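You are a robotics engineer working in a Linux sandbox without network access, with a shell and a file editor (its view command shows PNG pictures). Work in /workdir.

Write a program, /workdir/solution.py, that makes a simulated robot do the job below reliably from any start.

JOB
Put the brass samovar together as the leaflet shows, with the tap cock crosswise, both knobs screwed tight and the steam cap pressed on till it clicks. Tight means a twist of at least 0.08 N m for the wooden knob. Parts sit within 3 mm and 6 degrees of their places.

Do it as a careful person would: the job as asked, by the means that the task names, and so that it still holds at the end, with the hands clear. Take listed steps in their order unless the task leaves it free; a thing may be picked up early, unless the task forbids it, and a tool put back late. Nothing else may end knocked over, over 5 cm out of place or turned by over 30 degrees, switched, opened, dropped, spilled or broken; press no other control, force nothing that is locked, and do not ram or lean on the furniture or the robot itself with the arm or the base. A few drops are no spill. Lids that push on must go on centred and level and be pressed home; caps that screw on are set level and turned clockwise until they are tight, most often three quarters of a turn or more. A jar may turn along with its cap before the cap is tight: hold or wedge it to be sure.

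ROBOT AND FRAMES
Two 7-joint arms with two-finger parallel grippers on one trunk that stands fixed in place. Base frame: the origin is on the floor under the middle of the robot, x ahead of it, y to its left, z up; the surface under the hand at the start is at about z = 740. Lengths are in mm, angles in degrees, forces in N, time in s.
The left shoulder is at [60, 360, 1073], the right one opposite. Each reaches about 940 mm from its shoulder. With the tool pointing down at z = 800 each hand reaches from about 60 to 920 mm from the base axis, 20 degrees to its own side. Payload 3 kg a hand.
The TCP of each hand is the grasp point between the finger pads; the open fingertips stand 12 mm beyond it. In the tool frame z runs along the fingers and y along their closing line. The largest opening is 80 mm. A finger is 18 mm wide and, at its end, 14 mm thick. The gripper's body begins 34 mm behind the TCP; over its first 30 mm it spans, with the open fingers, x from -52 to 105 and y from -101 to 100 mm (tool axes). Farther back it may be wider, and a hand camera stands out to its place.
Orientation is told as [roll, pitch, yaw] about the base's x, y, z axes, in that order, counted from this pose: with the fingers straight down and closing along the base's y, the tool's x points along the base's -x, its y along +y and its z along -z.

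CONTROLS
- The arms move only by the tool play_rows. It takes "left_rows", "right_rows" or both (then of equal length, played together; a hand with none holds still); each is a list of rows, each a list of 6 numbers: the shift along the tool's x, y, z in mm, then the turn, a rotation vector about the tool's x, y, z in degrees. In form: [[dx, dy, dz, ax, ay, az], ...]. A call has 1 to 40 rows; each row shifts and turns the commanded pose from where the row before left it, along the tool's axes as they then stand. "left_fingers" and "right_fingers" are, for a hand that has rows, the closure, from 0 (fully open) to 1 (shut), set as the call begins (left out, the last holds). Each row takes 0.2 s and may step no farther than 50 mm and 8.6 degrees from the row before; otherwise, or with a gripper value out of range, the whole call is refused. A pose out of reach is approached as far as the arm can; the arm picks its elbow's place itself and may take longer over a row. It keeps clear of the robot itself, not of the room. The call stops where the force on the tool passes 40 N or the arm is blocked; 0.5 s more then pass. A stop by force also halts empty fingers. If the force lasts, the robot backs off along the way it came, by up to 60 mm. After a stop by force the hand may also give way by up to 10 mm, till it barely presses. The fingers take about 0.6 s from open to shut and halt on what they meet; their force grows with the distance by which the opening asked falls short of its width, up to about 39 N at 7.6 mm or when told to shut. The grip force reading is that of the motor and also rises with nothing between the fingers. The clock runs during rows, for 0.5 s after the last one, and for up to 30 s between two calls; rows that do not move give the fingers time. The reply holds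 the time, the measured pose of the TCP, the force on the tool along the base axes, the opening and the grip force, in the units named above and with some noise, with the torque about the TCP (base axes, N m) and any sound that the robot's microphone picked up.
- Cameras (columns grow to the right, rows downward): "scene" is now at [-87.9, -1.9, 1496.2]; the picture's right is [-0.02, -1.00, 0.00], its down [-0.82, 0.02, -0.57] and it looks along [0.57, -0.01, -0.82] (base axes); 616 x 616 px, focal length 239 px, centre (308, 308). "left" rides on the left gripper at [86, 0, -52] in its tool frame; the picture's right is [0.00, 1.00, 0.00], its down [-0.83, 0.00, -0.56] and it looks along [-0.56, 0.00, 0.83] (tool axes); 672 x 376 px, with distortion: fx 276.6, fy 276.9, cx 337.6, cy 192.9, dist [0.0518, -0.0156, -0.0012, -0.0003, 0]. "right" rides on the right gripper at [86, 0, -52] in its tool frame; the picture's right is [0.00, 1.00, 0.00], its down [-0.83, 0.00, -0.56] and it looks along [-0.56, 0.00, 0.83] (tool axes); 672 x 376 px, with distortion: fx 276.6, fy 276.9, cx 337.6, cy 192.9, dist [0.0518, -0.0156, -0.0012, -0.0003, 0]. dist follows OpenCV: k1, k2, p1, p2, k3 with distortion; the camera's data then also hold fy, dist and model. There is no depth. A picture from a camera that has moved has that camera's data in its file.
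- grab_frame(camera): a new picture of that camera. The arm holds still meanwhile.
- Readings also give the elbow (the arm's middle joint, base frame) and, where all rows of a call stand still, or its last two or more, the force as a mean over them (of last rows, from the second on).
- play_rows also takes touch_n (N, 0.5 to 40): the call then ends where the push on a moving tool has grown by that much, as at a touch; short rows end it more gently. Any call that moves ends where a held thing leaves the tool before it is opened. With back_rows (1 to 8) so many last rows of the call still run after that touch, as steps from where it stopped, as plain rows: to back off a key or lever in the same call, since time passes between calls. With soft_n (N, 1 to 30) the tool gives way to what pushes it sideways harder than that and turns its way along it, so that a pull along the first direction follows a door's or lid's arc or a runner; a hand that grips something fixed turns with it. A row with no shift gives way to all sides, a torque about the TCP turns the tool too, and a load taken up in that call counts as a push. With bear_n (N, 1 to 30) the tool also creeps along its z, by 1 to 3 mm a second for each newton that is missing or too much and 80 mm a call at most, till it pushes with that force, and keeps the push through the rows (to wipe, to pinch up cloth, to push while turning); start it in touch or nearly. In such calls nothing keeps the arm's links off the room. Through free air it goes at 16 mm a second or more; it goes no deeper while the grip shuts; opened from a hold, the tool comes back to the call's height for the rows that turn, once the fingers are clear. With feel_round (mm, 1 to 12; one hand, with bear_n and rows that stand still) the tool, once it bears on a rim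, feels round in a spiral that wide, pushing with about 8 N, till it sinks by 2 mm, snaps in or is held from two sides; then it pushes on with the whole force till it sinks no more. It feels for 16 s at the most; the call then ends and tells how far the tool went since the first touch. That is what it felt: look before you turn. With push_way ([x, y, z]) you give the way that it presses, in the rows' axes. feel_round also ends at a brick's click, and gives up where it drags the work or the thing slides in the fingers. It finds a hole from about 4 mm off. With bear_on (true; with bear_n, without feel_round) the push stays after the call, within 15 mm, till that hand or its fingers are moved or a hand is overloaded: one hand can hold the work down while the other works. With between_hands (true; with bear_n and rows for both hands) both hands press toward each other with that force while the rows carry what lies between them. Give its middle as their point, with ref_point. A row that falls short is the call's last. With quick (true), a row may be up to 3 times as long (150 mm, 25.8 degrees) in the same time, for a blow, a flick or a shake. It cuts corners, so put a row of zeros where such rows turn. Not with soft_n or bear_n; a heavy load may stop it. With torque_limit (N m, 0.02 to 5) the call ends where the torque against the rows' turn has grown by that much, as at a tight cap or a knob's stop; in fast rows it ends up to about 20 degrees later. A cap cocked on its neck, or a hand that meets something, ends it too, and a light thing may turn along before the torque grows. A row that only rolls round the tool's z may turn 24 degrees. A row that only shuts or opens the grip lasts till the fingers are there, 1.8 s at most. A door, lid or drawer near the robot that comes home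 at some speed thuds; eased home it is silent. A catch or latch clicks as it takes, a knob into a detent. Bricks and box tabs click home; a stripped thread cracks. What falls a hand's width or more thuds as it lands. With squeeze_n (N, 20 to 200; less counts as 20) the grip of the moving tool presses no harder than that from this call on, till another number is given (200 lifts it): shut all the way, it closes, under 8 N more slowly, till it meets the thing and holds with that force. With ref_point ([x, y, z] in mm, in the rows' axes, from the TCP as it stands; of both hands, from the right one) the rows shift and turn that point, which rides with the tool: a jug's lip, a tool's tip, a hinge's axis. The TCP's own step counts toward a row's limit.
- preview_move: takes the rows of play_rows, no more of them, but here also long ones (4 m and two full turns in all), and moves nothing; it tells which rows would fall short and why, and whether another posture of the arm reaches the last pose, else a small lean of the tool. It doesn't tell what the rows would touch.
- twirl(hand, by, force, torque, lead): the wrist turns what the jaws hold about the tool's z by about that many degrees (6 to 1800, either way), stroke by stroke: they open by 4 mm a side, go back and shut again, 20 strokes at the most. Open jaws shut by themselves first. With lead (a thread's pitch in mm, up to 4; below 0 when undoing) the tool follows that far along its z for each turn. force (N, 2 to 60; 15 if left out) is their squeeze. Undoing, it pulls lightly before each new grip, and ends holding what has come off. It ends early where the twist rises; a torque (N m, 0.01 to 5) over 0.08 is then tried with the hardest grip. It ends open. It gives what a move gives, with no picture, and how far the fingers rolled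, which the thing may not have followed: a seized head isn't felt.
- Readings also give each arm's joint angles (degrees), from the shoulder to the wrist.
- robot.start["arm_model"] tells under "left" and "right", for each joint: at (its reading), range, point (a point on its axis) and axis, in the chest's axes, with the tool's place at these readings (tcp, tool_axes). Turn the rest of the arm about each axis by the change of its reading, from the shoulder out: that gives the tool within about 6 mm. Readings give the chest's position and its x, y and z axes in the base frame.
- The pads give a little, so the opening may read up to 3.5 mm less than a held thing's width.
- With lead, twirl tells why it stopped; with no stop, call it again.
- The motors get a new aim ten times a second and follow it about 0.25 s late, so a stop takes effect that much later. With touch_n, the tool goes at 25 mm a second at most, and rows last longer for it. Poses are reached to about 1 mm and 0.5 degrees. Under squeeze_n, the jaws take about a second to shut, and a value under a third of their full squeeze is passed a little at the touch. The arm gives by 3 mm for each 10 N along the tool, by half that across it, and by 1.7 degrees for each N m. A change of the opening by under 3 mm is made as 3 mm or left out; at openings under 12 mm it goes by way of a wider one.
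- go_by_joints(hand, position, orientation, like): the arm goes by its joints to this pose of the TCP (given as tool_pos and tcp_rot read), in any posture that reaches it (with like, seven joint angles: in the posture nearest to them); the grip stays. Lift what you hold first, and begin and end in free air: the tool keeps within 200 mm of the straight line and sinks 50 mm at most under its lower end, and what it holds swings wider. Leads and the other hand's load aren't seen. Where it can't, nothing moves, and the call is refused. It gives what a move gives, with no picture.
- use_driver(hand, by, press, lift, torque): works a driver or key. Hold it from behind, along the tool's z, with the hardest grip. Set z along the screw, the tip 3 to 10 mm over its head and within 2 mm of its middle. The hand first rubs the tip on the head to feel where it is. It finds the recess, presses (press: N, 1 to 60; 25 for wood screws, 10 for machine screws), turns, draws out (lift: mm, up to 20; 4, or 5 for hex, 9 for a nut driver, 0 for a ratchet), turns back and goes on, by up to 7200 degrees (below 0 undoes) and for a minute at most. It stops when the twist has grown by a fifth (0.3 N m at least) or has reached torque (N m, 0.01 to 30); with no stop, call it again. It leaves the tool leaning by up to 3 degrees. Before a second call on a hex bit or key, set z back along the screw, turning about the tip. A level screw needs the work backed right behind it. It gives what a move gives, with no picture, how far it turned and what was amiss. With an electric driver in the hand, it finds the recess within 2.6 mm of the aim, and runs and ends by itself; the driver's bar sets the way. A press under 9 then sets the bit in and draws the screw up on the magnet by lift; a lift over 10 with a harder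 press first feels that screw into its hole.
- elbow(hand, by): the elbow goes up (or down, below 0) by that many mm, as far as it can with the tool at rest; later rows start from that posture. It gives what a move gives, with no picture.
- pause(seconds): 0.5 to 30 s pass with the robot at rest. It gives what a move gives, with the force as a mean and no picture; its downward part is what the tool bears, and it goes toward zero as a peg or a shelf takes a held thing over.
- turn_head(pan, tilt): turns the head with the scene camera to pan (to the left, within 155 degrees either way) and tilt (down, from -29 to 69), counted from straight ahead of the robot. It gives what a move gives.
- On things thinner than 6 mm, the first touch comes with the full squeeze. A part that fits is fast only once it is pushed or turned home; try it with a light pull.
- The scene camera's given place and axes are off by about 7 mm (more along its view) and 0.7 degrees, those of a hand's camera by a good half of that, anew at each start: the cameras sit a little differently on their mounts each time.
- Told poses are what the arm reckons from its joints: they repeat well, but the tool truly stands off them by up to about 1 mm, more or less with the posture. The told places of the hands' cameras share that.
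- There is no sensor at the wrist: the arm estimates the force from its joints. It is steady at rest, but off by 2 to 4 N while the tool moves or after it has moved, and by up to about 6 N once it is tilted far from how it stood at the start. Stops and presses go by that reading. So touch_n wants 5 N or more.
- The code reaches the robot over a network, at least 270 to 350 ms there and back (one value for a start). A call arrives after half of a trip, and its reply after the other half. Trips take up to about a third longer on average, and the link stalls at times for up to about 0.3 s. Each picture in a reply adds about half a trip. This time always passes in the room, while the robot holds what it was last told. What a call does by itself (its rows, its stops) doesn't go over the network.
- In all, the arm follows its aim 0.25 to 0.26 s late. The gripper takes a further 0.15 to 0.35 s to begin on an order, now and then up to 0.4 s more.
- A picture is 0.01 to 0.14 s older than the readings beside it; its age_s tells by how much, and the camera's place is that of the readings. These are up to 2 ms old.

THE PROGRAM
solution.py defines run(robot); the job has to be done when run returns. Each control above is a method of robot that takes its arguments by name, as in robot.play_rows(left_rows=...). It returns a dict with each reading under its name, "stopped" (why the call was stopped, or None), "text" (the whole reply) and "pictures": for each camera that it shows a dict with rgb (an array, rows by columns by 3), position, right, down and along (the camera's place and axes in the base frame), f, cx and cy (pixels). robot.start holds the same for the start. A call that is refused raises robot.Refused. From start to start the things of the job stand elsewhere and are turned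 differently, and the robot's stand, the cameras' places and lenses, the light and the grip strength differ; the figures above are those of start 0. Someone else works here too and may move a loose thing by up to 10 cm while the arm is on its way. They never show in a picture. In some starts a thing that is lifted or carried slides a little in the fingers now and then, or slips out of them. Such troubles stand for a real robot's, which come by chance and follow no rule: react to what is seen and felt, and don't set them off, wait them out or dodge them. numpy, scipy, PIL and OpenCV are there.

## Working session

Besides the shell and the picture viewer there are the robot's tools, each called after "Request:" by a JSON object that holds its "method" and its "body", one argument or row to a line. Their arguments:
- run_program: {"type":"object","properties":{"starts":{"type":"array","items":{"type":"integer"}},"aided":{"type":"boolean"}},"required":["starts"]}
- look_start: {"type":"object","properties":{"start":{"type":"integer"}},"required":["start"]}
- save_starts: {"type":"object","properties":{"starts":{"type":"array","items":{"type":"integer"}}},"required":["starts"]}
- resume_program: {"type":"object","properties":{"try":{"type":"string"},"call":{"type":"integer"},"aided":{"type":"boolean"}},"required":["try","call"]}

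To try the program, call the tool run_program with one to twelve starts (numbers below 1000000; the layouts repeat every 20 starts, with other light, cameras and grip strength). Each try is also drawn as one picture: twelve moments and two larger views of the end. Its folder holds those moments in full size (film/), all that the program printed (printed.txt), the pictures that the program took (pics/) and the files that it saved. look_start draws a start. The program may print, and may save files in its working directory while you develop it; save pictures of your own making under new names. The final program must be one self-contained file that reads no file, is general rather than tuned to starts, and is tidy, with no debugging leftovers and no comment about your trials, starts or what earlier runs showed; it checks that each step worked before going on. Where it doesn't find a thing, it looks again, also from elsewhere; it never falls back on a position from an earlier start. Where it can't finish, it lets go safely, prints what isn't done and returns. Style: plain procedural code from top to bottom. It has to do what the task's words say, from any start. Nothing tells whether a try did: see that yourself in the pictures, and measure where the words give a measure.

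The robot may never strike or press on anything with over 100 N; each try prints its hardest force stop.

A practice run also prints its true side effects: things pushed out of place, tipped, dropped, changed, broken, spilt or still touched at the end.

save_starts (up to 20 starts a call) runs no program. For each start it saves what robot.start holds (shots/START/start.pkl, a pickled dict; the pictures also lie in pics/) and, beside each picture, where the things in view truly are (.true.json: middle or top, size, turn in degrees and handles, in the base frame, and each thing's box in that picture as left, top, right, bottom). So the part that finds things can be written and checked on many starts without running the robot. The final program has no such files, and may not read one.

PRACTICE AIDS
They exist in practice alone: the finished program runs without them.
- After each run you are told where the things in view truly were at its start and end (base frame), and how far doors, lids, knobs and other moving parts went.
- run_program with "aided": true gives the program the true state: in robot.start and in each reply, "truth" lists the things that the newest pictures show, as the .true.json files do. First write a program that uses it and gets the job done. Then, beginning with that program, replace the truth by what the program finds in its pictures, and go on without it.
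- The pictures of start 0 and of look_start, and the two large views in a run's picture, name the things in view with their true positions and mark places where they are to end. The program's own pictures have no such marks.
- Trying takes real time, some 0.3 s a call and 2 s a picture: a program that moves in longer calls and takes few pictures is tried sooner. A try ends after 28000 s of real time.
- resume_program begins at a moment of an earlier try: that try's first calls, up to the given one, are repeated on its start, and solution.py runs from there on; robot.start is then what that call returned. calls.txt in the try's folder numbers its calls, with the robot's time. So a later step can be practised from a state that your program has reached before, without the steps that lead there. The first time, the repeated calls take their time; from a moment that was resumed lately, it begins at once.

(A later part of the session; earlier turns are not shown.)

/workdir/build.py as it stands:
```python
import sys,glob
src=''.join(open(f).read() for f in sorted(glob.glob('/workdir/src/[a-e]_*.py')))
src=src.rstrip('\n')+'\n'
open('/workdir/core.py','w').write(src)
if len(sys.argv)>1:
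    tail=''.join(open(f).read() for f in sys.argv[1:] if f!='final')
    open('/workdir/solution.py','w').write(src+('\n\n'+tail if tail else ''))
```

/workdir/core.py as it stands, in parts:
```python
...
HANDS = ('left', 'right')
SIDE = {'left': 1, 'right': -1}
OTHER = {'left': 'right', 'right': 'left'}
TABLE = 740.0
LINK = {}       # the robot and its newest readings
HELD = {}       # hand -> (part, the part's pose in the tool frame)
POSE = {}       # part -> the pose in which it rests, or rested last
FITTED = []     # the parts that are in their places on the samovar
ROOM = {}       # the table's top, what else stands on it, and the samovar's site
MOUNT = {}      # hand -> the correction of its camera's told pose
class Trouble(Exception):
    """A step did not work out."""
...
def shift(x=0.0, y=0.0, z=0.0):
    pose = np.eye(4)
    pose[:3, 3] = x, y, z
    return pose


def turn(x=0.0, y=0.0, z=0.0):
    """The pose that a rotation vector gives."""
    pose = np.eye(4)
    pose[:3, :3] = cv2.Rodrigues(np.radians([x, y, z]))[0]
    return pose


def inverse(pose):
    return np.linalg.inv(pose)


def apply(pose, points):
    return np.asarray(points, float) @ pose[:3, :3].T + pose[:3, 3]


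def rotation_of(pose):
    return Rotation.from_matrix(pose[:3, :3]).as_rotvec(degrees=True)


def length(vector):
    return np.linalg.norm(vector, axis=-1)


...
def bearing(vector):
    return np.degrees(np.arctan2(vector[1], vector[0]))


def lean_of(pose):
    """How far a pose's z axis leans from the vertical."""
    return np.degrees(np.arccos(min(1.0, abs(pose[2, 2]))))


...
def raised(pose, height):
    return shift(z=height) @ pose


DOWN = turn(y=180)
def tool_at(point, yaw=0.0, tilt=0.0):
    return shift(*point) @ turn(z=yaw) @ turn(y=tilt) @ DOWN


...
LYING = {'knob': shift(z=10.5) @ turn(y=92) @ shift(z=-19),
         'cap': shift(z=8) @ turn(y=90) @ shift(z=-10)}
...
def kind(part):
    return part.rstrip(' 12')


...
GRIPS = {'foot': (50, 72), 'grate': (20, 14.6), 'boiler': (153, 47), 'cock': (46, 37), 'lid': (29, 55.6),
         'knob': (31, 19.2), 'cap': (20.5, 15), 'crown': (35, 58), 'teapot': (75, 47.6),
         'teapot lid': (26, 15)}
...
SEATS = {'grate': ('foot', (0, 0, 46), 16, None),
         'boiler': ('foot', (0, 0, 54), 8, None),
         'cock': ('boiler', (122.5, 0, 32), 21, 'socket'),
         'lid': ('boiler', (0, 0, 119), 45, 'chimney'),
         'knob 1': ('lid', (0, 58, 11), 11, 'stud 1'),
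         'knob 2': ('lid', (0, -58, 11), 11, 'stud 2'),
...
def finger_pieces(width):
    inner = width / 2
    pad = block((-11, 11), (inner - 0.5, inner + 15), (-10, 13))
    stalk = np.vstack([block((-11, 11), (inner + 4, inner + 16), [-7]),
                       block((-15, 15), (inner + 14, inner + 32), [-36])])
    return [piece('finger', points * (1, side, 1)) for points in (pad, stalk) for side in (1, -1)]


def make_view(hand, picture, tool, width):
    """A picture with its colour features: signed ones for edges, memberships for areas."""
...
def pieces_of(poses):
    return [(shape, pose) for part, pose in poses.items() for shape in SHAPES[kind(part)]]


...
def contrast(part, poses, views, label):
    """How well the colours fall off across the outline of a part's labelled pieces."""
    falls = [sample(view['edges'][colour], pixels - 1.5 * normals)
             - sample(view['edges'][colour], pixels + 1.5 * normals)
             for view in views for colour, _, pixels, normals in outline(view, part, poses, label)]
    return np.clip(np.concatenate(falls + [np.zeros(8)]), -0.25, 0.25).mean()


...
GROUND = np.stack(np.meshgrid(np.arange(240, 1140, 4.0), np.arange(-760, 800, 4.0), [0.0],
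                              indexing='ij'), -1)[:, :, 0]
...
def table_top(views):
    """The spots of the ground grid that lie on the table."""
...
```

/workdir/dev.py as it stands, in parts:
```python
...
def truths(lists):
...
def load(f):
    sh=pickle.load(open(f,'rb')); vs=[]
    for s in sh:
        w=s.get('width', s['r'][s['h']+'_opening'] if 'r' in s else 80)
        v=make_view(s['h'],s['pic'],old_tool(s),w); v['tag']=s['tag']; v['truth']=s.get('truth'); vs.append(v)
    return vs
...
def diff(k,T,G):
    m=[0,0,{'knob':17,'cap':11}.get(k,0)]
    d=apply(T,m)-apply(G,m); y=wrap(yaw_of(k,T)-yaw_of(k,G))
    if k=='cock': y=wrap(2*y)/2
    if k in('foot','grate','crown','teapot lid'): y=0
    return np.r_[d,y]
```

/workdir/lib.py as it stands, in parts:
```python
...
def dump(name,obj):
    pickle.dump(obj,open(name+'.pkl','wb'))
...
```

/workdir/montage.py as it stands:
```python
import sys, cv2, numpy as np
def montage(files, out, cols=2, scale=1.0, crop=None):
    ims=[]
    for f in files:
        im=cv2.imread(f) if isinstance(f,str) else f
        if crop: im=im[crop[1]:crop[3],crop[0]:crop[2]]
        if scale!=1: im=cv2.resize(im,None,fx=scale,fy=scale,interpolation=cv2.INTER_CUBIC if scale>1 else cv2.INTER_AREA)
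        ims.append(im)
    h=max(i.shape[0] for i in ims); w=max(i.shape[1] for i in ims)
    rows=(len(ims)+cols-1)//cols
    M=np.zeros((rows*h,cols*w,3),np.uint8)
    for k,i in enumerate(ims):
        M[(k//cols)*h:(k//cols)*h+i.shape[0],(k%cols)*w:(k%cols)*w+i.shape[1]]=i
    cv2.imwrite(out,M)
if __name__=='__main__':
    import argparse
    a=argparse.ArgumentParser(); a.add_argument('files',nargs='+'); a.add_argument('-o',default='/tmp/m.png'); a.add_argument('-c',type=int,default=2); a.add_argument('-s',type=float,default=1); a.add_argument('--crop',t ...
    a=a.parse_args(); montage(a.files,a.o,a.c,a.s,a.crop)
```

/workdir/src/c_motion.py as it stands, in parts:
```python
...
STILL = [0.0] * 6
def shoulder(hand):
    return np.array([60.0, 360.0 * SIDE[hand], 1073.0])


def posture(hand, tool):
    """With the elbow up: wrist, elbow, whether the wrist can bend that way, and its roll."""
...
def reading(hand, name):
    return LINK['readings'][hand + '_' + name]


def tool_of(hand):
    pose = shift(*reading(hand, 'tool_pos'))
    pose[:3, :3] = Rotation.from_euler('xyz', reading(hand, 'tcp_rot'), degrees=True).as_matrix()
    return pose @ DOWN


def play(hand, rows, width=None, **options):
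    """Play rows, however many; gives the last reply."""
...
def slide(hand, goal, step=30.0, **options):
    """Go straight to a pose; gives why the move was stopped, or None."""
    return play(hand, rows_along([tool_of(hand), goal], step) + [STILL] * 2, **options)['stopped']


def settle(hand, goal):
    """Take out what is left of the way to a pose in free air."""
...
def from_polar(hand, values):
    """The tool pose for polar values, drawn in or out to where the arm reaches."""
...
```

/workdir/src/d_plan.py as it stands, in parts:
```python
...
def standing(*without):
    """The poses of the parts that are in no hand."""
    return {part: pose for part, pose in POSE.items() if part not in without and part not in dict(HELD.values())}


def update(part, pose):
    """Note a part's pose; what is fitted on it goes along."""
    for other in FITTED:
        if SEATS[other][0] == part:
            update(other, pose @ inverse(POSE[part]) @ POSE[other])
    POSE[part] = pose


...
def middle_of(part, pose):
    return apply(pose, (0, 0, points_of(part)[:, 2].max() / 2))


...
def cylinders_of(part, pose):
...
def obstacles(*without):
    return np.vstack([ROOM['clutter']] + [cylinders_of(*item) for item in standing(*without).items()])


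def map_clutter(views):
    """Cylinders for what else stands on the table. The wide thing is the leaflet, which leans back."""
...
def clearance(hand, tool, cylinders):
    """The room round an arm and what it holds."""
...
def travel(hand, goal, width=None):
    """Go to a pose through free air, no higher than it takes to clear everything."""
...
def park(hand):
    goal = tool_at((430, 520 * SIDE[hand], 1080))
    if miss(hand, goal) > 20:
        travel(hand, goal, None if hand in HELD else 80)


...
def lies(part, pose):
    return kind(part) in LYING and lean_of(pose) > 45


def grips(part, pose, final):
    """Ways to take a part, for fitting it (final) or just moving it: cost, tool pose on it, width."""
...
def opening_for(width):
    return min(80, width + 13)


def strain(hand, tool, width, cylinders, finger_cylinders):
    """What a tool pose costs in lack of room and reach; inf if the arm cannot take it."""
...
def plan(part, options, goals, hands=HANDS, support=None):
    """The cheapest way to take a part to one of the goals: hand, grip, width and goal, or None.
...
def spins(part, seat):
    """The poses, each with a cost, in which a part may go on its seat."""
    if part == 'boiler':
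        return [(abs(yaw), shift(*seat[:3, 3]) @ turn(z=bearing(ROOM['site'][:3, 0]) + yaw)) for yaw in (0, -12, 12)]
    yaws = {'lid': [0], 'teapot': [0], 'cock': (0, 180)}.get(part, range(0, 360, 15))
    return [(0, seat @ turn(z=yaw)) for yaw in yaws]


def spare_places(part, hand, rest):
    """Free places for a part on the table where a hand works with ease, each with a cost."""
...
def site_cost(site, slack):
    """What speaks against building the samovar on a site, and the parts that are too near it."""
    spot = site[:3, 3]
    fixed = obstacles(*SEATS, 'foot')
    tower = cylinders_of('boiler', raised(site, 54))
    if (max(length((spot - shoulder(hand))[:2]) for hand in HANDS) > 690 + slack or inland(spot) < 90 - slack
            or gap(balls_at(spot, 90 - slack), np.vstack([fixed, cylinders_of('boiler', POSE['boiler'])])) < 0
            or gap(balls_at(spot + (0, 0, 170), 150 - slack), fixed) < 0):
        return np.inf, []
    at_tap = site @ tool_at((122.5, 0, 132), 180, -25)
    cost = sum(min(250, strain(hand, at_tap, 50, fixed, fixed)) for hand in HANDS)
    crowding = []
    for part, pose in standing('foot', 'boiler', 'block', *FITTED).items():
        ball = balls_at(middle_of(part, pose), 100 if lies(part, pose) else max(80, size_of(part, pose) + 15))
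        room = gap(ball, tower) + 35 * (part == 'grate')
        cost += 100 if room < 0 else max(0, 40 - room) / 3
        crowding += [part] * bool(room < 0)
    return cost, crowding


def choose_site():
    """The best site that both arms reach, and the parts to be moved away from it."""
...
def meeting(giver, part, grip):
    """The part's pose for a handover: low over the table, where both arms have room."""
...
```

```bash
cd /workdir && python3 - <<'EOF'
s=open('src/d_plan.py').read()
s=s.replace("cost = sum(min(250, strain(hand, at_tap, 50, fixed, fixed)) for hand in HANDS)","cost = sum(min(250, strain(hand, at_tap, 50, fixed, fixed) / 3) for hand in HANDS)")
s=s.replace("at_tap = site @ tool_at((122.5, 0, 132), 180, -25)","at_tap = site @ tool_at((122.5, 0, 132), 180, -25)")
open('src/d_plan.py','w').write(s)
EOF
cat > src/e_look.py <<'EOF'


# ---------------------------------------------------------------- looking

LEVEL = (4, 4, 2, 0, 0, 0)
TURNING = (4, 4, 2, 0, 0, 5)
ANY_WAY = (3, 3, 3, 3, 3, 5)
ROUND = ('lid', 'foot', 'crown', 'teapot lid', 'grate')
LARGEST_FIRST = ('boiler', 'lid', 'foot', 'teapot', 'block', 'crown', 'grate', 'teapot lid', 'cock',
                 'knob 1', 'knob 2', 'cap')


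def snap(hand, load_hides=True):
    """A view from a hand's camera; what the hand holds counts as hiding things, unless it is the subject."""
    picture = call('grab_frame', camera=hand)['pictures'][hand]
    view = make_view(hand, picture, tool_of(hand), reading(hand, 'opening'))
    if hand in HELD and load_hides:
        part, hold = HELD[hand]
        view['fingers'] += pieces_of({part: view['tool'] @ hold})
    return view


def look(hand, point, rolls=(90, -90)):
    """Views of a point from close above. Opposite views cancel what is left of the mount's error."""
    park(OTHER[hand])
    away, cylinders = point - shoulder(hand), obstacles()
    for height in np.arange(point[2] + 70, 1250, 15):
        tools = {roll: from_polar(hand, (bearing(away), length(away[:2]), height, 0, 0,
                                         bearing(away) + SIDE[hand] * roll)) for roll in range(-90, 91, 30)}
        if min(clearance(hand, tool, cylinders) for tool in tools.values()) > 22:
            break
    views = []
    for roll in rolls if reading(hand, 'joint angles')[6] > 0 else rolls[::-1]:
        travel(hand, tools[roll], None if hand in HELD else 80)
        views.append(snap(hand))
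    return views


def top_of(part):
    return np.append(middle_of(part, POSE[part])[:2], cylinders_of(part, POSE[part])[:, 3].max())


def about_middle(part, pose, yaw):
    middle = middle_of(part, pose)
    return shift(*middle) @ turn(z=yaw) @ shift(*-middle) @ pose


def turn_lid(pose, known, views):
    """The lid's pose, turned so that its studs and then its vent lie where the views show them."""
    def best(poses, label):
        return max(poses, key=lambda trial: contrast('lid', {**known, 'lid': trial}, views, label))

    pose = best([pose @ turn(z=yaw) for yaw in np.arange(0, 180, 2)], 'stud')
    pose = refine({**known, 'lid': pose}, {'lid': (0, 0, 0, 0, 0, 2)}, views, (3, 2), 'stud')[0]['lid']
    return best([pose @ turn(z=yaw) for yaw in (0, 178, 179, 180, 181, 182, -2, -1, 1, 2)], 'vent')


def fit_on_table(part, pose, known, views):
    """The exact pose of a part on the table, whichever way round it is, and the share of its outline seen."""
    oriented = part in ('boiler', 'teapot') or lies(part, pose)
    freedom = {part: TURNING if oriented or part in ('cock', 'block') else LEVEL}
    fits = [refine({**known, part: about_middle(part, pose, yaw)}, freedom, views, (9, 6, 4, 2.5, 2))
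            for yaw in ((0, 180) if oriented else [0])]
    poses, shares = max(fits, key=lambda fit: fit[1][part])
    return poses[part], shares[part]


def grounded(part, pose):
    """The pose of a part that rests on the table, with the pictures' error in height taken out."""
    return raised(pose, TABLE + (LYING[kind(part)][2, 3] if lies(part, pose) else 0) - pose[2, 3])


def survey(turn_by):
    """Views of the whole table from both hands."""
    views = []
    height = max(1075, obstacles()[:, 3].max(initial=0) + 45)
    for hand in HANDS:
        park(OTHER[hand])
        for x, y, tilt in ((430, 130, 10), (630, 130, 5), (630, 420, 5), (430, 420, 10)):
            travel(hand, tool_at((x, y * SIDE[hand], height), -turn_by * SIDE[hand], tilt), 80)
            views.append(snap(hand))
    park('right')
    return views


def find_parts(views):
    """Find all loose parts anew."""
    loose = [part for part in LARGEST_FIRST if part not in FITTED and not (part == 'foot' and 'boiler' in FITTED)]
    known = standing(*loose, *([] if 'boiler' in FITTED else ['grate']))
    for part in loose:
        score, pose = search(part, views, known, ROOM['top'])
        if score > (0.12 if part == 'boiler' else 0.3):
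            near = sorted(views, key=lambda view: length(view['camera'][:3, 3] - pose[:3, 3]))[:6]
            known[part] = grounded(part, fit_on_table(part, pose, known, near)[0])
            update(part, known[part])
        else:
            POSE.pop(part, None)


def calibrate(views, parts):
    """Correct the cameras' mounts by the round parts on the table."""
    known = standing()
    freedom = {part: (10, 10, 0, 0, 0, 0) for part in parts if part in known}
    if not freedom:
        raise Trouble('none of the round parts is to be seen')
    POSE.update(refine(known, freedom, views, (12, 8, 5, 3, 2), tune=HANDS)[0])


def take_stock(first):
    """Survey the table, from other angles too while a part is missing."""
    views = []
    for turn_by in (0, 45, -45):
        views += survey(turn_by)
        if first and not turn_by:
            ROOM['top'] = table_top(views)
            ROOM['inland'] = distance_transform_edt(np.pad(ROOM['top'], 1))[1:-1, 1:-1]
            for part in ('boiler', 'lid', 'foot'):
                pose = search(part, views, standing(), ROOM['top'])[1]
                POSE.update({} if pose is None else {part: pose})
            calibrate(views, ROUND)
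        find_parts(views)
        if all(part in POSE for part in ('foot', *SEATS)):
            break
    ROOM['clutter'] = map_clutter(views)
    if first:
        for hand in HANDS:
            part = min((part for part in ROUND if part in POSE),
                       key=lambda part: length((POSE[part][:3, 3] - shoulder(hand))[:2] - (480, 0)))
            views += look(hand, top_of(part), (90, 0, -90))
        calibrate(views, ROUND)


def locate(hand, part):
    """Measure a loose part from close by, following it if it has been moved a little."""
    for _ in range(3):
        expected, known = middle_of(part, POSE[part]), standing(part)
        views = look(hand, top_of(part))
        region = length((GROUND - expected)[..., :2]) < 140
        score, pose = search(part, views, known, region & ROOM['top'])
        if score < (0.12 if part == 'boiler' else 0.3):
            break
        pose, share = fit_on_table(part, pose, known, views)
        if part == 'lid':
            pose = turn_lid(pose, known, views)
        update(part, grounded(part, pose))
        if length((middle_of(part, pose) - expected)[:2]) < 20:
            if share > 0.3:
                return
            break
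    raise Trouble(f'the {part} is not where it was')


def find_seat(hand, part):
    """Measure the place where a part is to go."""
    support, offset, entry, label = SEATS[part]
    nominal = POSE[support] @ shift(*offset)
    views = look(hand, nominal[:3, 3] + (0, 0, entry))
    known = standing(*(['grate'] if support != 'foot' else []))
    freedom = TURNING if support in ('boiler', 'lid', 'teapot') else LEVEL
    known, shares = refine(known, {support: freedom}, views, (10, 6, 4, 2.5, 2))
    if shares[support] < 0.2:
        raise Trouble(f'the {support} is not where it was')
    update(support, raised(known[support], POSE[support][2, 3] - known[support][2, 3]))
    if label:
        known = refine(known, {support: (1.5, 1.5, 1, 0, 0, 0)}, views, (4, 2.5, 2), label)[0]
    seat = (POSE['boiler'] if part == 'teapot' else POSE[support]).copy()
    seat[:3, 3] = *apply(known[support], offset)[:2], nominal[2, 3]
    return seat


def inspect(hand, part):
    """Measure a part on the samovar: gives how far it is off its place, in mm and degrees."""
    support, offset = SEATS[part][:2]
    views = look(hand, top_of(part))
    base = TURNING if support in ('boiler', 'lid', 'teapot') else LEVEL
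    poses, shares = refine(standing(), {part: ANY_WAY, support: base}, views, (6, 4, 2.5, 2))
    error = inverse(poses[support] @ shift(*offset)) @ poses[part]
    return error, shares
EOF
cat > src/f_task.py <<'EOF'


# ---------------------------------------------------------------- taking and setting down

PROBES = [(0, 0), (0, 0)] + [(radius * np.cos(angle), radius * np.sin(angle))
                             for radius, count in ((1.2, 6), (2.4, 10))
                             for angle in np.linspace(0, 2 * np.pi, count, endpoint=False)]


def squeeze(hand, part, grip, width):
    """Shut the fingers on a part and check by their opening that they have it."""
    play(hand, [STILL] * 2, 0)
    if not -5 < reading(hand, 'opening') - width < 4:
        play(hand, [STILL] * 2, opening_for(width))
        slide(hand, tool_of(hand) @ shift(z=-50), 10)
        raise Trouble(f'the {hand} hand did not get the {part}')
    HELD[hand] = (part, inverse(grip))


def check_hold(hand, width):
    if reading(hand, 'opening') < width - 6:
        raise Trouble(f'the {HELD[hand][0]} has slipped from the {hand} hand')


def pick(hand, part, grip, width):
    tool = POSE[part] @ grip
    travel(hand, raised(tool, 55), opening_for(width))
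    if refine(standing(), {part: (1, 1, 1, 0, 0, 0)}, [snap(hand)], (3, 2))[1][part] < 0.15:
        raise Trouble(f'the {part} has been moved')
    if slide(hand, raised(tool, 4), 5, touch_n=8):
        raise Trouble(f'the {hand} hand met something at the {part}')
    settle(hand, tool)
    squeeze(hand, part, grip, width)
    snap(hand, False)
    if slide(hand, raised(tool, 35), 10):
        raise Trouble(f'the {part} did not come up with the {hand} hand')
    check_hold(hand, width)


def release(hand):
    """Open the fingers and draw them away upward."""
    part, hold = HELD.pop(hand)
    tool = tool_of(hand)
    play(hand, [STILL] * 2, opening_for(reading(hand, 'opening')))
    slide(hand, raised(tool, 45), 15)
    return part, tool @ hold


def lower(hand, tool, touch=6):
    """Let the hand sink till it touches; gives how far above the pose that was."""
    slide(hand, raised(tool, -6), 2, touch_n=touch)
    return tool_of(hand)[2, 3] - tool[2, 3]


def set_down(hand, place):
    """Put what a hand holds on the table; it may hang lower in the fingers than it was taken."""
    part, hold = HELD[hand]
    tool = place @ inverse(hold)
    travel(hand, raised(tool, 50))
    if not slide(hand, raised(tool, 6), 4, touch_n=7):
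        lower(hand, tool)
    release(hand)
    update(part, place)


def move_aside(part):
    """Carry a part to a free place where it is easy to take."""
    def choose(hands):
        rest = LYING[kind(part)] if lies(part, POSE[part]) else np.eye(4)
        for hand in hands:
            choice = plan(part, grips(part, POSE[part], False), spare_places(part, hand, rest), [hand])
            if choice:
                return choice
        raise Trouble(f'the {part} cannot be taken where it is')

    hand = choose(sorted(HANDS, key=lambda hand: abs(length((POSE[part][:3, 3] - shoulder(hand))[:2]) - 500)))[0]
    locate(hand, part)
    _, grip, width, place = choose([hand])
    pick(hand, part, grip, width)
    set_down(hand, place)


def hand_over(giver, part, grip):
    """Pass a knob or the cap to the other hand, which takes it along its axis."""
    taker, width = OTHER[giver], GRIPS[kind(part)][1]
    pose, take = meeting(giver, part, grip)
    travel(giver, pose @ grip)
    check_hold(giver, 12)
    pose, views = tool_of(giver) @ inverse(grip), []
    back = pose @ take @ shift(z=-75)
    side = min((back @ turn(z=roll) for roll in (80, -80)), key=lambda tool: abs(posture(taker, tool)[3] + 20))
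    travel(taker, back @ shift(z=-45), 45)
    for tool in (side, back):
        if slide(taker, tool):
            raise Trouble(f'the {taker} hand was stopped at the handover')
        views.append(snap(taker))
        views[-1]['fingers'] += [(shape, tool_of(giver)) for shape in finger_pieces(reading(giver, 'opening'))]
    poses, shares = refine({part: pose}, {part: (3, 3, 3, 3, 3, 3)}, views, (10, 6, 4, 2.5, 2))
    if shares[part] < 0.3:
        raise Trouble(f'the {part} does not sit as it should in the {giver} hand')
    tool = poses[part] @ take
    slide(taker, tool @ shift(z=-30), 15, **{taker + '_fingers': 1 - opening_for(width) / 80})
    if slide(taker, tool, 4, touch_n=8):
        raise Trouble(f'the {taker} hand met something at the handover')
    settle(taker, tool)
    squeeze(taker, part, take, width)
    del HELD[giver]
    play(giver, [STILL] * 2, 36)
    slide(giver, tool_of(giver) @ shift(z=-70), 15)
    snap(taker, False)
    slide(taker, tool_of(taker) @ shift(z=-50), 15)
    park(giver)
    check_hold(taker, width)


# ---------------------------------------------------------------- fitting

def hover(hand, tool, entry):
    """Bring what a hand holds to just above the mouth of its seat."""
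    travel(hand, raised(tool, entry + 35))
    snap(hand, False)
    if slide(hand, raised(tool, entry + 5), 4, touch_n=7):
        raise Trouble(f'the {HELD[hand][0]} met something above its place')
    settle(hand, raised(tool, entry + 5))


def insert(hand, tool, home, touch=6):
    """Lower a part till it touches less than home above its seat, feeling round where it meets a rim."""
    height = tool_of(hand)[2, 3] - tool[2, 3]
    for x, y in PROBES:
        aim = shift(x, y) @ tool
        settle(hand, raised(aim, height))
        height = lower(hand, aim, touch)
        if height < -3:
            break
        if height < home:
            return
        height += 3
        slide(hand, raised(aim, height), 5)
    raise Trouble(f'the {HELD[hand][0]} does not go into its place')


def insert_cock(hand, tool):
    """The boiler tips under a push too light to feel, so this goes by sight."""
    settle(hand, raised(tool, 14))
    view = snap(hand)
    poses, shares = refine(standing(), {'boiler': (1, 1, 4, 0, 0, 0)}, [view], (10, 5, 2.5, 2), 'socket')
    slide(hand, raised(tool, 1.2), 2)


def screw_tight(hand, part):
    """Twirl a knob down; between turns the hand goes back onto the stud's axis."""
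    axis = tool_of(hand)
    for _ in range(10):
        reply = call('twirl', hand=hand, by=360, force=15, torque=0.13, lead=0.8)
        if reply['fingers rolled'] < 350:
            return
        tool = shift(*axis[:2, 3], tool_of(hand)[2, 3]) @ turn(z=bearing(-tool_of(hand)[:3, 0])) @ DOWN
        settle(hand, tool)
    raise Trouble(f'the {part} does not get tight')


def press_on(hand):
    """Press the cap till it clicks, then take the push off again."""
    for force in (12, 20, 29):
        if 'snap' not in LINK['heard']:
            play(hand, [STILL] * 8, bear_n=force)
    for _ in range(3):
        push = reading(hand, 'wrist_force')[2]
        if push > 4:
            slide(hand, raised(tool_of(hand), 0.3 * (push - 2)), 3)
    if 'snap' not in LINK['heard']:
        raise Trouble('the cap did not click')


def take_for_fitting(part):
    """Get a part into a hand that can fit it: gives the hand and the part's goal."""
    support, offset = SEATS[part][:2]

    def choose(seat, hands):
        goals = [(0, None)] if lies(part, POSE[part]) else spins(part, seat)
        return plan(part, grips(part, POSE[part], True), goals, hands, support)

    for _ in range(4):
        seat = POSE[support] @ shift(*offset)
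        choice = choose(seat, HANDS)
        if not choice:
            move_aside(part)
            continue
        hand = choice[0]
        if not lies(part, POSE[part]):
            seat = find_seat(hand, part)
        locate(hand, part)
        choice = choose(seat, [hand])
        if not choice:
            continue
        _, grip, width, goal = choice
        pick(hand, part, grip, width)
        if goal is None:
            hand_over(hand, part, grip)
            hand, grip = OTHER[hand], inverse(HELD[OTHER[hand]][1])
            width = opening_for(reading(hand, 'opening'))
            goal = min((goal for _, goal in spins(part, find_seat(hand, part))),
                       key=lambda goal: strain(hand, goal @ grip, width, obstacles(), obstacles(support)))
        return hand, goal
    raise Trouble(f'there is no way to take the {part}')


def fit(part):
    hand, goal = take_for_fitting(part)
    tool = goal @ inverse(HELD[hand][1])
    hover(hand, tool, SEATS[part][2])
    LINK['heard'] = ''
    if part == 'cock':
        insert_cock(hand, tool)
    elif kind(part) == 'knob':
        insert(hand, tool, 8)
        screw_tight(hand, part)
    elif part == 'cap':
        insert(hand, tool, 7, 8)
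        press_on(hand)
    else:
        insert(hand, tool, 2.5)
    release(hand)
    POSE[part] = goal
    FITTED.append(part)
    inspect(hand, part)


def prepare_site():
    """Stand the foot where both arms reach it, with room all round."""
    ROOM['site'], crowding = choose_site()
    for part in crowding:
        move_aside(part)
    if length((ROOM['site'] - POSE['foot'])[:2, 3]) < 5:
        return
    for hands in (HANDS, None):
        choice = plan('foot', grips('foot', POSE['foot'], True), spins('foot', ROOM['site']), hands or [hand])
        if not choice:
            raise Trouble('the foot cannot be taken where it is')
        hand, grip, width, place = choice
        if hands:
            locate(hand, 'foot')
    pick(hand, 'foot', grip, width)
    set_down(hand, place)


def let_go():
    """Get both hands free and clear, setting down what they hold."""
    for hand in HANDS:
        if hand in HELD and reading(hand, 'opening') < 5:
            del HELD[hand]
        if tool_of(hand)[2, 3] < 1060:
            slide(hand, raised(tool_of(hand), 50), 10)
    for hand, (part, hold) in list(HELD.items()):
        park(OTHER[hand])
        rest = LYING[kind(part)] if abs(hold[2, 2]) < 0.5 else np.eye(4)
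        cylinders, width = obstacles(), opening_for(reading(hand, 'opening'))
        cost, place = min(spare_places(part, hand, rest), key=lambda option: option[0] + strain(
            hand, option[1] @ inverse(hold), width, cylinders, cylinders))
        set_down(hand, place)
    for hand in HANDS:
        park(hand)


def run(robot):
    LINK.update(robot=robot, readings=robot.start, heard='')
    ROOM['clutter'] = np.zeros((0, 4))
    take_stock(True)
    troubles = 0
    while len(FITTED) < len(SEATS) and troubles < 4:
        part = list(SEATS)[len(FITTED)]
        try:
            if 'boiler' not in FITTED:
                prepare_site()
            fit(part)
        except Trouble as trouble:
            print(trouble)
            troubles += 1
            let_go()
            take_stock(False)
    let_go()
EOF
sed -i 's/\[a-e\]_/[a-f]_/' build.py
cat > tail.py <<'EOF'
# ---- debug tail
import pickle, traceback, time
np.set_printoptions(precision=1, suppress=True, linewidth=220)
DBG = {'n': 0, 'shots': [], 'stack': [], 'truth': {}}
LOG = open('log.txt', 'w')
def log(*a):
    print(f"{LINK['readings'].get('clock', 0):6.0f} #{DBG['n']}", ' ' * len(DBG['stack']), *a, file=LOG, flush=True)
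def short(v):
    if isinstance(v, np.ndarray) and v.shape == (4, 4): return f'<{v[0,3]:.1f} {v[1,3]:.1f} {v[2,3]:.1f} y{bearing(v[:3,0]):.1f} l{lean_of(v):.1f}>'
    if isinstance(v, np.ndarray): return str(v) if v.size < 8 else f'arr{v.shape}'
    if isinstance(v, (float, np.floating)): return f'{v:.2f}'
    if isinstance(v, dict): return 'view' if 'picture' in v else '{' + ' '.join(f'{k}:{short(x)}' for k, x in v.items()) + '}' if len(v) < 3 else '{..}'
    if isinstance(v, (list, tuple)): return '(' + ' '.join(short(x) for x in v) + ')' if len(v) < 6 else f'[{len(v)}]'
    return str(v)
def traced(name):
    f = globals()[name]
    def g(*a, **k):
        log('>' + name, *[short(x) for x in a]); DBG['stack'].append(name + ':' + ','.join(x for x in a if isinstance(x, str)))
        try: r = f(*a, **k)
        except Trouble as e: log('!TROUBLE', e); raise
        finally: DBG['stack'].pop()
        if r is not None: log('<' + name, short(r))
        return r
    globals()[name] = g
for _n in DEBUG_NAMES if 'DEBUG_NAMES' in globals() else 'take_stock calibrate locate find_seat inspect pick release lower set_down move_aside hand_over hover insert insert_cock screw_tight press_on fit choose_site let_go fit_on_table turn_lid meeting'.split():
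    if _n in globals(): traced(_n)
_refine = refine
def refine(poses, freedom, views, *a, **k):
    out, shares = _refine(poses, freedom, views, *a, **k)
    log('refine', len(views), a[1:] or '', *[f'{p} {shares[p]:.2f} {short(out[p])} d{(out[p] - poses[p])[:3, 3]}' for p in freedom if len(freedom) < 3],
        *[np.r_[MOUNT[h][:3, 3], rotation_of(MOUNT[h])] for h in k.get('tune', ())])
    return out, shares
_search = search
def search(part, *a):
    r = _search(part, *a); log('search', part, short(r)); return r
_call = call
def call(control, **k):
    r = _call(control, **k); DBG['n'] += 1
    for t in r.get('truth') or []: DBG['truth'][t['name'] + (str(round(t['centre'][2] / 100)) + str(round(t['centre'][1] / 30)) if 'knob' in t['name'] else '')] = t
    if control != 'grab_frame':
        h = k.get('hand') or ('left' if 'left_rows' in k else 'right')
        odd = {x: v for x, v in r.items() if not x.startswith(('left_', 'right_', 'chest', 'head')) and x not in ('clock', 'text', 'truth', 'pictures') and v is not None}
        log('  .', control[:5], h[0], len(k.get(h + '_rows', [])), {x: v for x, v in k.items() if not x.endswith('rows') and x != 'hand'} or '', short(tool_of(h)), 'F', np.array(r[h + '_wrist_force']),
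            'o', r[h + '_opening'], 'j7', r[h + '_joint angles'][6], round(posture(h, tool_of(h))[3]), odd or '', r['text'] if control == 'twirl' and r.get('fingers rolled', 0) < 350 else '')
    else: DBG['last'] = r.get('truth')
    return r
_snap = snap
def snap(hand, *a):
    v = _snap(hand, *a)
    DBG['shots'].append(dict(n=DBG['n'] + 1, h=hand, pic={k: x for k, x in v['picture'].items() if k != 'rgb'}, tool=v['tool'], width=reading(hand, 'opening'), tag='/'.join(DBG['stack']),
                             truth=DBG['last'], POSE=dict(POSE), HELD=dict(HELD), FITTED=list(FITTED), MOUNT=dict(MOUNT), other=tool_of(OTHER[hand]), other_width=reading(OTHER[hand], 'opening')))
    log('snap', len(DBG['shots']) - 1, hand)
    return v
_run = run
def run(robot):
    t = time.time()
    try: _run(robot)
    except Exception: print(traceback.format_exc()[-700:]); log(traceback.format_exc())
    pickle.dump(DBG['shots'], open('meta.pkl', 'wb')); pickle.dump((ROOM, POSE), open('room.pkl', 'wb'))
    print('END', len(FITTED), LINK['readings']['clock'], f'real {time.time() - t:.0f}')
EOF
python3 build.py tail.py && cat > t6.py <<'EOF'
from dev import *
# lid yaw + flips offline
for s in range(100,112):
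    vs=load(f'runs/012_start{s}/shots.pkl'); m,kn=pickle.load(open(f'runs/012_start{s}/cal.pkl','rb')); MOUNT.update(m); sv=vs[:8]
    G=truths(v['truth'] for v in vs); out=''
    for p in ('boiler','teapot'):
        near=sorted(sv,key=lambda v:length(v['camera'][:3,3]-kn[p][:3,3]))[:6]
        sh=[refine({**kn,p:about_middle(p,G[p],y)},{p:TURNING},near,(9,6,4,2.5,2))[1][p] for y in (0,180)]
        out+=f' {p} {sh[0]:.2f} {sh[1]:.2f}'
    for k in (8,12):
        if vs[k]['tag']=='samovar lid':
            two=[vs[k],vs[k+2]]; t=time.time(); T,sh=fit_on_table('lid',kn['lid'],kn,two); T=turn_lid(T,kn,two)
            out+=f" lid {sh:.2f} {diff('lid',T,G['lid'])} {time.time()-t:.1f}s stud {[round(float(contrast('lid',{**kn,'lid':T@turn(z=y)},two,'stud')),2) for y in (0,30,90)]} vent {[round(float(contrast('lid',{**kn,'lid':T@turn(z=y)},two,'vent')),2) for y in (0,180)]}"
    print(s,out)
EOF
python3 t6.py
```

```text
100  boiler 0.70 0.42 teapot 0.80 0.65
101  boiler 0.71 0.59 teapot 0.79 0.62
102  boiler 0.68 0.42 teapot 0.78 0.60
103  boiler 0.67 0.53 teapot 0.88 0.64
104  boiler 0.66 0.51 teapot 0.82 0.59 lid 0.63 [-0.08  1.05  0.87 -0.09] 0.6s stud [0.21, 0.0, 0.02] vent [0.09, -0.0]
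105  boiler 0.68 0.53 teapot 0.85 0.72 lid 0.70 [ 0.01 -0.01  0.32  0.25] 0.6s stud [0.21, 0.0, 0.01] vent [0.09, -0.0]
106  boiler 0.67 0.44 teapot 0.85 0.66
107  boiler 0.65 0.53 teapot 0.83 0.59 lid 0.59 [ 0.05  0.22  1.63 -0.21] 0.6s stud [0.2, -0.0, 0.01] vent [0.06, -0.0]
108  boiler 0.73 0.58 teapot 0.79 0.60
109  boiler 0.68 0.45 teapot 0.74 0.60
110  boiler 0.64 0.48 teapot 0.82 0.62
111  boiler 0.67 0.55 teapot 0.86 0.67
```

Request:
{"method": "run_program", "body": {
  "starts": [24,100,105,107],
  "aided": true
}}

```text
start 24: the program ran to its end; ended at 624 s after 284 calls; force stops 0; side effects: none; picture: runs/013_start24/film.png
truly, at the start (base frame, mm): samovar foot middle [555.0, 36.0, 771.0], turned 170.0 degrees; fire grate middle [495.0, 243.0, 753.0], turned 90.0 degrees; samovar boiler middle [701.0, 287.0, 824.0], turned -86.0 degrees; tap cock middle [515.0, 153.0, 769.0], turned 86.0 degrees; samovar lid middle [680.0, -321.0, 754.0], turned -86.0 degrees; samovar crown middle [634.0, -168.0, 760.0], turned -55.0 degrees; small teapot middle [496.0, -454.0, 776.0], turned -152.0 degrees; small teapot lid middle [717.0, -495.0, 755.0], turned 155.0 degrees; wooden knob middle [698.0, -11.0, 751.0], turned -160.0 degrees; wooden knob middle [681.0, -55.0, 751.0], turned 0.0 degrees; steam cap middle [458.0, 142.0, 748.0], turned 179.0 degrees; leaflet middle [940.0, -293.0, 873.0], turned -103.0 degrees
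truly, at the end (base frame, mm): samovar foot middle [643.0, 0.0, 771.0], turned 169.0 degrees; fire grate middle [644.0, 1.0, 799.0], turned 92.0 degrees; samovar boiler middle [701.0, 287.0, 824.0], turned -86.0 degrees; tap cock middle [515.0, 153.0, 769.0], turned 86.0 degrees; samovar lid middle [680.0, -321.0, 754.0], turned -86.0 degrees; samovar crown middle [482.0, -280.0, 760.0], turned -55.0 degrees; small teapot middle [496.0, -454.0, 776.0], turned -152.0 degrees; small teapot lid middle [717.0, -495.0, 755.0], turned 155.0 degrees; wooden knob middle [624.0, -460.0, 751.0], turned 38.0 degrees; wooden knob middle [460.0, -155.0, 751.0], turned 53.0 degrees; steam cap middle [458.0, 142.0, 748.0], turned 179.0 degrees
the boiler is not where it was
the boiler is not where it was
the boiler is not where it was
the boiler is not where it was
END 1 624.1 real 559

start 100: the program ran to its end; ended at 540 s after 235 calls; force stops 0; side effects: none; picture: runs/013_start100/film.png
truly, at the start (base frame, mm): samovar foot middle [729.0, 130.0, 771.0], turned -100.0 degrees; fire grate middle [490.0, 236.0, 753.0], turned 172.0 degrees; samovar boiler middle [723.0, 478.0, 824.0], turned -147.0 degrees; tap cock middle [450.0, 130.0, 769.0], turned -25.0 degrees; samovar lid middle [683.0, -153.0, 754.0], turned -3.0 degrees; samovar crown middle [539.0, 109.0, 760.0], turned 60.0 degrees; small teapot middle [555.0, -382.0, 776.0], turned 58.0 degrees; small teapot lid middle [685.0, -399.0, 755.0], turned -121.0 degrees; wooden knob middle [619.0, 240.0, 751.0], turned 30.0 degrees; wooden knob middle [748.0, 16.0, 751.0], turned 44.0 degrees; steam cap middle [407.0, 392.0, 748.0], turned 132.0 degrees; leaflet middle [961.0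, -198.0, 873.0], turned -86.0 degrees
truly, at the end (base frame, mm): samovar foot middle [580.0, -1.0, 771.0], turned -130.0 degrees; fire grate middle [579.0, -1.0, 799.0], turned 142.0 degrees; samovar boiler middle [723.0, 478.0, 824.0], turned -147.0 degrees; tap cock middle [450.0, 130.0, 769.0], turned -25.0 degrees; samovar lid middle [683.0, -153.0, 754.0], turned -3.0 degrees; samovar crown middle [539.0, 340.0, 760.0], turned 60.0 degrees; small teapot middle [555.0, -382.0, 776.0], turned 58.0 degrees; small teapot lid middle [685.0, -399.0, 755.0], turned -121.0 degrees; wooden knob middle [619.0, 240.0, 751.0], turned 30.0 degrees; wooden knob middle [678.0, 279.0, 751.0], turned 114.0 degrees; steam cap middle [407.0, 392.0, 748.0], turned 132.0 degrees
the boiler is not where it was
the boiler is not where it was
the boiler is not where it was
the boiler is not where it was
END 1 540.3 real 476

start 105: the program ran to its end; ended at 455 s after 199 calls; force stops 0; side effects: none; picture: runs/013_start105/film.png
truly, at the start (base frame, mm): samovar foot middle [591.0, -18.0, 771.0], turned -70.0 degrees; fire grate middle [414.0, 101.0, 753.0], turned -60.0 degrees; samovar boiler middle [677.0, 256.0, 824.0], turned -170.0 degrees; tap cock middle [375.0, 176.0, 769.0], turned -138.0 degrees; samovar lid middle [534.0, -245.0, 754.0], turned -90.0 degrees; samovar crown middle [423.0, -443.0, 760.0], turned 152.0 degrees; small teapot middle [366.0, -246.0, 776.0], turned -87.0 degrees; small teapot lid middle [586.0, -473.0, 755.0], turned -121.0 degrees; wooden knob middle [458.0, -9.0, 751.0], turned -149.0 degrees; wooden knob middle [323.0, 67.0, 751.0], turned 23.0 degrees; steam cap middle [328.0, -1.0, 748.0],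 turned 125.0 degrees; leaflet middle [819.0, -259.0, 873.0], turned -86.0 degrees
truly, at the end (base frame, mm): samovar foot middle [591.0, -18.0, 771.0], turned -70.0 degrees; fire grate middle [592.0, -19.0, 799.0], turned -60.0 degrees; samovar boiler middle [677.0, 256.0, 824.0], turned -170.0 degrees; tap cock middle [375.0, 176.0, 769.0], turned -138.0 degrees; samovar lid middle [534.0, -245.0, 754.0], turned -90.0 degrees; samovar crown middle [423.0, -443.0, 760.0], turned 152.0 degrees; small teapot middle [366.0, -246.0, 776.0], turned -87.0 degrees; small teapot lid middle [586.0, -473.0, 755.0], turned -121.0 degrees; wooden knob middle [642.0, -357.0, 751.0], turned 53.0 degrees; wooden knob middle [323.0, 67.0, 751.0], turned 23.0 degrees; steam cap middle [328.0, -1.0, 748.0], turned 125.0 degrees
the boiler is not where it was
the boiler is not where it was
the boiler is not where it was
the boiler is not where it was
END 1 454.8 real 404

start 107: the program ran to its end; ended at 714 s after 314 calls; force stops 0; side effects: none; picture: runs/013_start107/film.png
truly, at the start (base frame, mm): samovar foot middle [621.0, 104.0, 771.0], turned -80.0 degrees; fire grate middle [330.0, 418.0, 753.0], turned -108.0 degrees; samovar boiler middle [510.0, 331.0, 824.0], turned -92.0 degrees; tap cock middle [501.0, 564.0, 769.0], turned -171.0 degrees; samovar lid middle [656.0, -276.0, 754.0], turned 1.0 degrees; samovar crown middle [411.0, -62.0, 760.0], turned -10.0 degrees; small teapot middle [444.0, -395.0, 776.0], turned -120.0 degrees; small teapot lid middle [418.0, -197.0, 755.0], turned 66.0 degrees; wooden knob middle [533.0, -14.0, 751.0], turned 108.0 degrees; wooden knob middle [585.0, -42.0, 751.0], turned 45.0 degrees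; steam cap middle [410.0, 84.0, 748.0], turned -176.0 degrees; leaflet middle [860.0, -170.0, 873.0], turned -92.0 degrees
truly, at the end (base frame, mm): samovar foot middle [640.0, -1.0, 771.0], turned -79.0 degrees; fire grate middle [640.0, -1.0, 799.0], turned -103.0 degrees; samovar boiler middle [510.0, 331.0, 824.0], turned -92.0 degrees; tap cock middle [501.0, 564.0, 769.0], turned -171.0 degrees; samovar lid middle [656.0, -276.0, 754.0], turned 1.0 degrees; samovar crown middle [411.0, -62.0, 760.0], turned -10.0 degrees; small teapot middle [444.0, -395.0, 776.0], turned -120.0 degrees; small teapot lid middle [418.0, -197.0, 755.0], turned 66.0 degrees; wooden knob middle [601.0, -463.0, 751.0], turned -52.0 degrees; wooden knob middle [461.0, -430.0, 751.0], turned -171.0 degrees; steam cap middle [410.0, 84.0, 748.0], turned -176.0 degrees
the right hand was stopped on its way (stopped in row 18 (right hand): the held thing left the tool; the commanded pose is now the measured one)
the grate did not come up with the right hand
the boiler is not where it was
the boiler is not where it was
END 1 713.6 real 604
```

```bash
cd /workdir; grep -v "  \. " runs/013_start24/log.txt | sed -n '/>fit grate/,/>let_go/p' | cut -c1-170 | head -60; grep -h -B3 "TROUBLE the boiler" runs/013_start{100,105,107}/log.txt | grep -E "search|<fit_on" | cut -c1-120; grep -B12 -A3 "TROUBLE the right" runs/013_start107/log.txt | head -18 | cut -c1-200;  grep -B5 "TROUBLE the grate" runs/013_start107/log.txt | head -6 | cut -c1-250
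```

```text
   245 #107  >fit grate
   245 #107   >find_seat left grate
   249 #109    snap 30 left
   255 #111    snap 31 left
   255 #111    refine 2  foot 0.75 <640.6 0.2 739.1 y-0.0 l0.0> d[ 0.6  0.2 -0.9]
   255 #111   <find_seat <640.6 0.2 786.0 y-0.0 l0.0>
   255 #111   >locate left grate
   258 #113    snap 32 left
   265 #115    snap 33 left
   265 #115    search grate (0.70 <494.0 242.0 740.0 y0.0 l0.0>)
   265 #115    >fit_on_table grate <494.0 242.0 740.0 y0.0 l0.0> {..} (view view)
   265 #115     refine 2  grate 0.89 <495.0 243.0 740.6 y0.0 l0.0> d[1.  1.  0.6]
   265 #115    <fit_on_table (<495.0 243.0 740.6 y0.0 l0.0> 0.89)
   265 #115   >pick left grate <0.0 0.0 20.0 y150.0 l0.0> 14.60
   270 #117    snap 34 left
   270 #117    refine 1  grate 0.91 <495.4 242.6 739.4 y0.0 l0.0> d[ 0.4 -0.3 -0.6]
   280 #123    snap 35 left
   282 #124   >hover left <640.6 0.2 806.0 y150.0 l0.0> 16
   286 #126    snap 36 left
   290 #127   >insert left <640.6 0.2 806.0 y150.0 l0.0> 2.50
   290 #127    >lower left <640.6 0.2 806.0 y150.0 l0.0> 6
   293 #128    <lower 3.40
   299 #132    >lower left <640.6 0.2 806.0 y150.0 l0.0> 6
   301 #133    <lower 3.30
   306 #137    >lower left <641.8 0.2 806.0 y150.0 l0.0> 6
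   308 #138    <lower 2.80
   314 #142    >lower left <641.2 1.3 806.0 y150.0 l0.0> 6
   316 #143    <lower 2.70
   322 #147    >lower left <640.0 1.3 806.0 y150.0 l0.0> 6
   323 #148    <lower 2.70
   329 #152    >lower left <639.4 0.2 806.0 y150.0 l0.0> 6
   331 #153    <lower 2.60
   334 #155    >lower left <640.0 -0.8 806.0 y150.0 l0.0> 6
   336 #156    <lower 2.50
   342 #160    >lower left <641.2 -0.8 806.0 y150.0 l0.0> 6
   343 #161    <lower 2.50
   348 #164    >lower left <643.0 0.2 806.0 y150.0 l0.0> 6
   349 #165    <lower 2.20
   349 #165   >release left
   353 #167   <release (grate <644.2 0.2 788.2 y-0.1 l0.1>)
   353 #167   >inspect left grate
   357 #169    snap 37 left
   363 #171    snap 38 left
   363 #171    refine 2  grate 0.00 <640.6 0.2 786.0 y-0.0 l0.0> d[0. 0. 0.] foot 0.72 <642.6 -0.0 739.1 y-0.0 l0.0> d[ 2.  -0.2 -0.9]
   363 #171   <inspect (<-2.0 0.2 0.9 y0.0 l0.0> {grate:0.00 foot:0.72})
   363 #171  >choose_site
   363 #171  <choose_site (<640.6 0.2 740.0 y180.0 l0.0> ())
   363 #171  >fit boiler
   363 #171   >find_seat left boiler
   367 #173    snap 39 left
   373 #175    snap 40 left
   373 #175    refine 2  foot 0.70 <642.6 0.3 739.1 y-0.0 l0.0> d[ 2.   0.  -0.9]
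   373 #175   <find_seat <642.6 0.3 794.0 y-0.0 l0.0>
   373 #175   >locate left boiler
   378 #177    snap 41 left
   384 #179    snap 42 left
   384 #179    search boiler (0.07 <738.1 309.9 740.0 y-168.0 l0.0>)
   384 #179    !TROUBLE the boiler is not where it was
   384 #179   !TROUBLE the boiler is not where it was
   384 #179  >let_go
   299 #131    search boiler (0.10 <758.8 421.9 740.0 y120.0 l0.0>)
   368 #159    search boiler (0.00 None)
   436 #187    search boiler (0.00 None)
   504 #215    search boiler (0.00 None)
   214 #93    <fit_on_table (<682.1 229.9 739.2 y98.7 l0.0> 0.21)
   282 #122    <fit_on_table (<682.4 229.1 739.5 y97.9 l0.0> 0.21)
   351 #151    search boiler (0.12 <678.8 241.9 740.0 y104.0 l0.0>)
   418 #179    <fit_on_table (<682.3 230.4 739.3 y98.7 l0.0> 0.22)
   536 #229    search boiler (0.00 None)
   640 #276    search boiler (0.00 None)
    90 #37      . play_ r 13 {'right_fingers': 0.5875} <584.8 -42.5 808.0 y-135.1 l0.1> F [-1.5  1.1  1.7] o 32.9 j7 -18.5 -14 {"right joints allow a turn about the tool's z of": [170.0, -230.0]} 
    90 #38    snap 16 right
    90 #38    refine 1  knob 1 0.85 <571.9 -55.2 750.9 y-135.1 l88.0> d[-0.3 -0.3 -0.3]
    94 #39      . play_ r 13 {'touch_n': 8} <584.4 -42.6 757.9 y-135.0 l0.1> F [0.9 1.4 1.4] o 32.9 j7 -20.0 -14 {"right joints allow a turn about the tool's z of": [170.0, -230.0]} 
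    96 #40      . play_ r 3  <584.2 -42.7 752.6 y-135.0 l0.4> F [ 0.3 -0.2  0.5] o 32.9 j7 -20.3 -14 {"right joints allow a turn about the tool's z of": [170.0, -230.0]} 
    97 #41      . play_ r 3  <585.0 -42.7 753.7 y-135.5 l0.1> F [-1.1  0.2  0.8] o 32.9 j7 -19.7 -13 {"right joints allow a turn about the tool's z of": [170.0, -230.0]} 
    98 #42      . play_ r 3  <584.1 -42.9 753.4 y-135.0 l0.1> F [-1.4  0.7  1.1] o 32.9 j7 -20.0 -14 {"right joints allow a turn about the tool's z of": [170.0, -230.0]} 
   100 #43      . play_ r 2 {'right_fingers': 1.0} <584.1 -42.9 753.4 y-135.0 l0.1> F [-1.3  0.6  1.1] o 19.6 j7 -20.0 -14 {"right joints allow a turn about the tool's z of": [170.0, -230.0]} 
   100 #44    snap 17 right
   103 #45      . play_ r 6  <585.0 -42.7 787.9 y-135.0 l0.3> F [2.3 1.1 0.9] o 19.6 j7 -19.7 -14 {"right joints allow a turn about the tool's z of": [170.0, -230.0]} 
   103 #45   >set_down right <583.6 -469.5 751.2 y-150.0 l88.0>
   107 #46      . play_ r 21  <596.9 -457.1 823.8 y-150.1 l0.3> F [1.7 2.  0.6] o 0.0 j7 -51.3 -40 {'stopped': 'stopped in row 18 (right hand): the held thing left the tool; the commanded pose is now 
   107 #46    !TROUBLE the right hand was stopped on its way (stopped in row 18 (right hand): the held thing left the tool; the commanded pose is now the measured one)
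   107 #46   !TROUBLE the right hand was stopped on its way (stopped in row 18 (right hand): the held thing left the tool; the commanded pose is now the measured one)
   107 #46  >let_go
   109 #47     . play_ r 8  <596.6 -457.1 873.6 y-150.1 l0.1> F [ 0.8  0.5 -0.6] o 0.0 j7 -48.0 -40 {"right joints allow a turn about the tool's z of": [200.0, -170.0]} 
   112 #48     . play_ r 12 {'right_fingers': 0.0} <429.7 -521.0 1079.7 y179.8 l0.3> F [1.  0.8 2.3] o 80.0 j7 -13.4 -23 {"right joints allow a turn about the tool's z of": [150.0, -240.0]} 
   316 #136      . play_ r 3  <329.0 418.8 759.1 y-149.9 l20.1> F [-1.4 -0.5  0.5] o 27.9 j7 45.2 56 {"right joints allow a turn about the tool's z of": [20.0, -270.0]} 
   317 #137      . play_ r 3  <329.1 417.9 760.4 y-149.9 l20.1> F [-1.4 -0.8 -0.9] o 27.9 j7 45.1 56 {"right joints allow a turn about the tool's z of": [20.0, -270.0]} 
   319 #138      . play_ r 2 {'right_fingers': 1.0} <329.2 417.8 760.4 y-149.9 l19.6> F [-0.7 -0.5 -0.4] o 14.6 j7 44.8 56 {"right joints allow a turn about the tool's z of": [20.0, -270.0]} 
   319 #139    snap 47 right
   321 #140      . play_ r 6  <329.8 418.3 795.6 y-149.8 l20.1> F [ 0.  -0.5  0.5] o 0.0 j7 44.4 56 {'stopped': 'stopped in row 5 (right hand): the held thing left the tool; the commanded pose is now the measured one', "right joints allow a turn abou
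   321 #140    !TROUBLE the grate did not come up with the right hand
```

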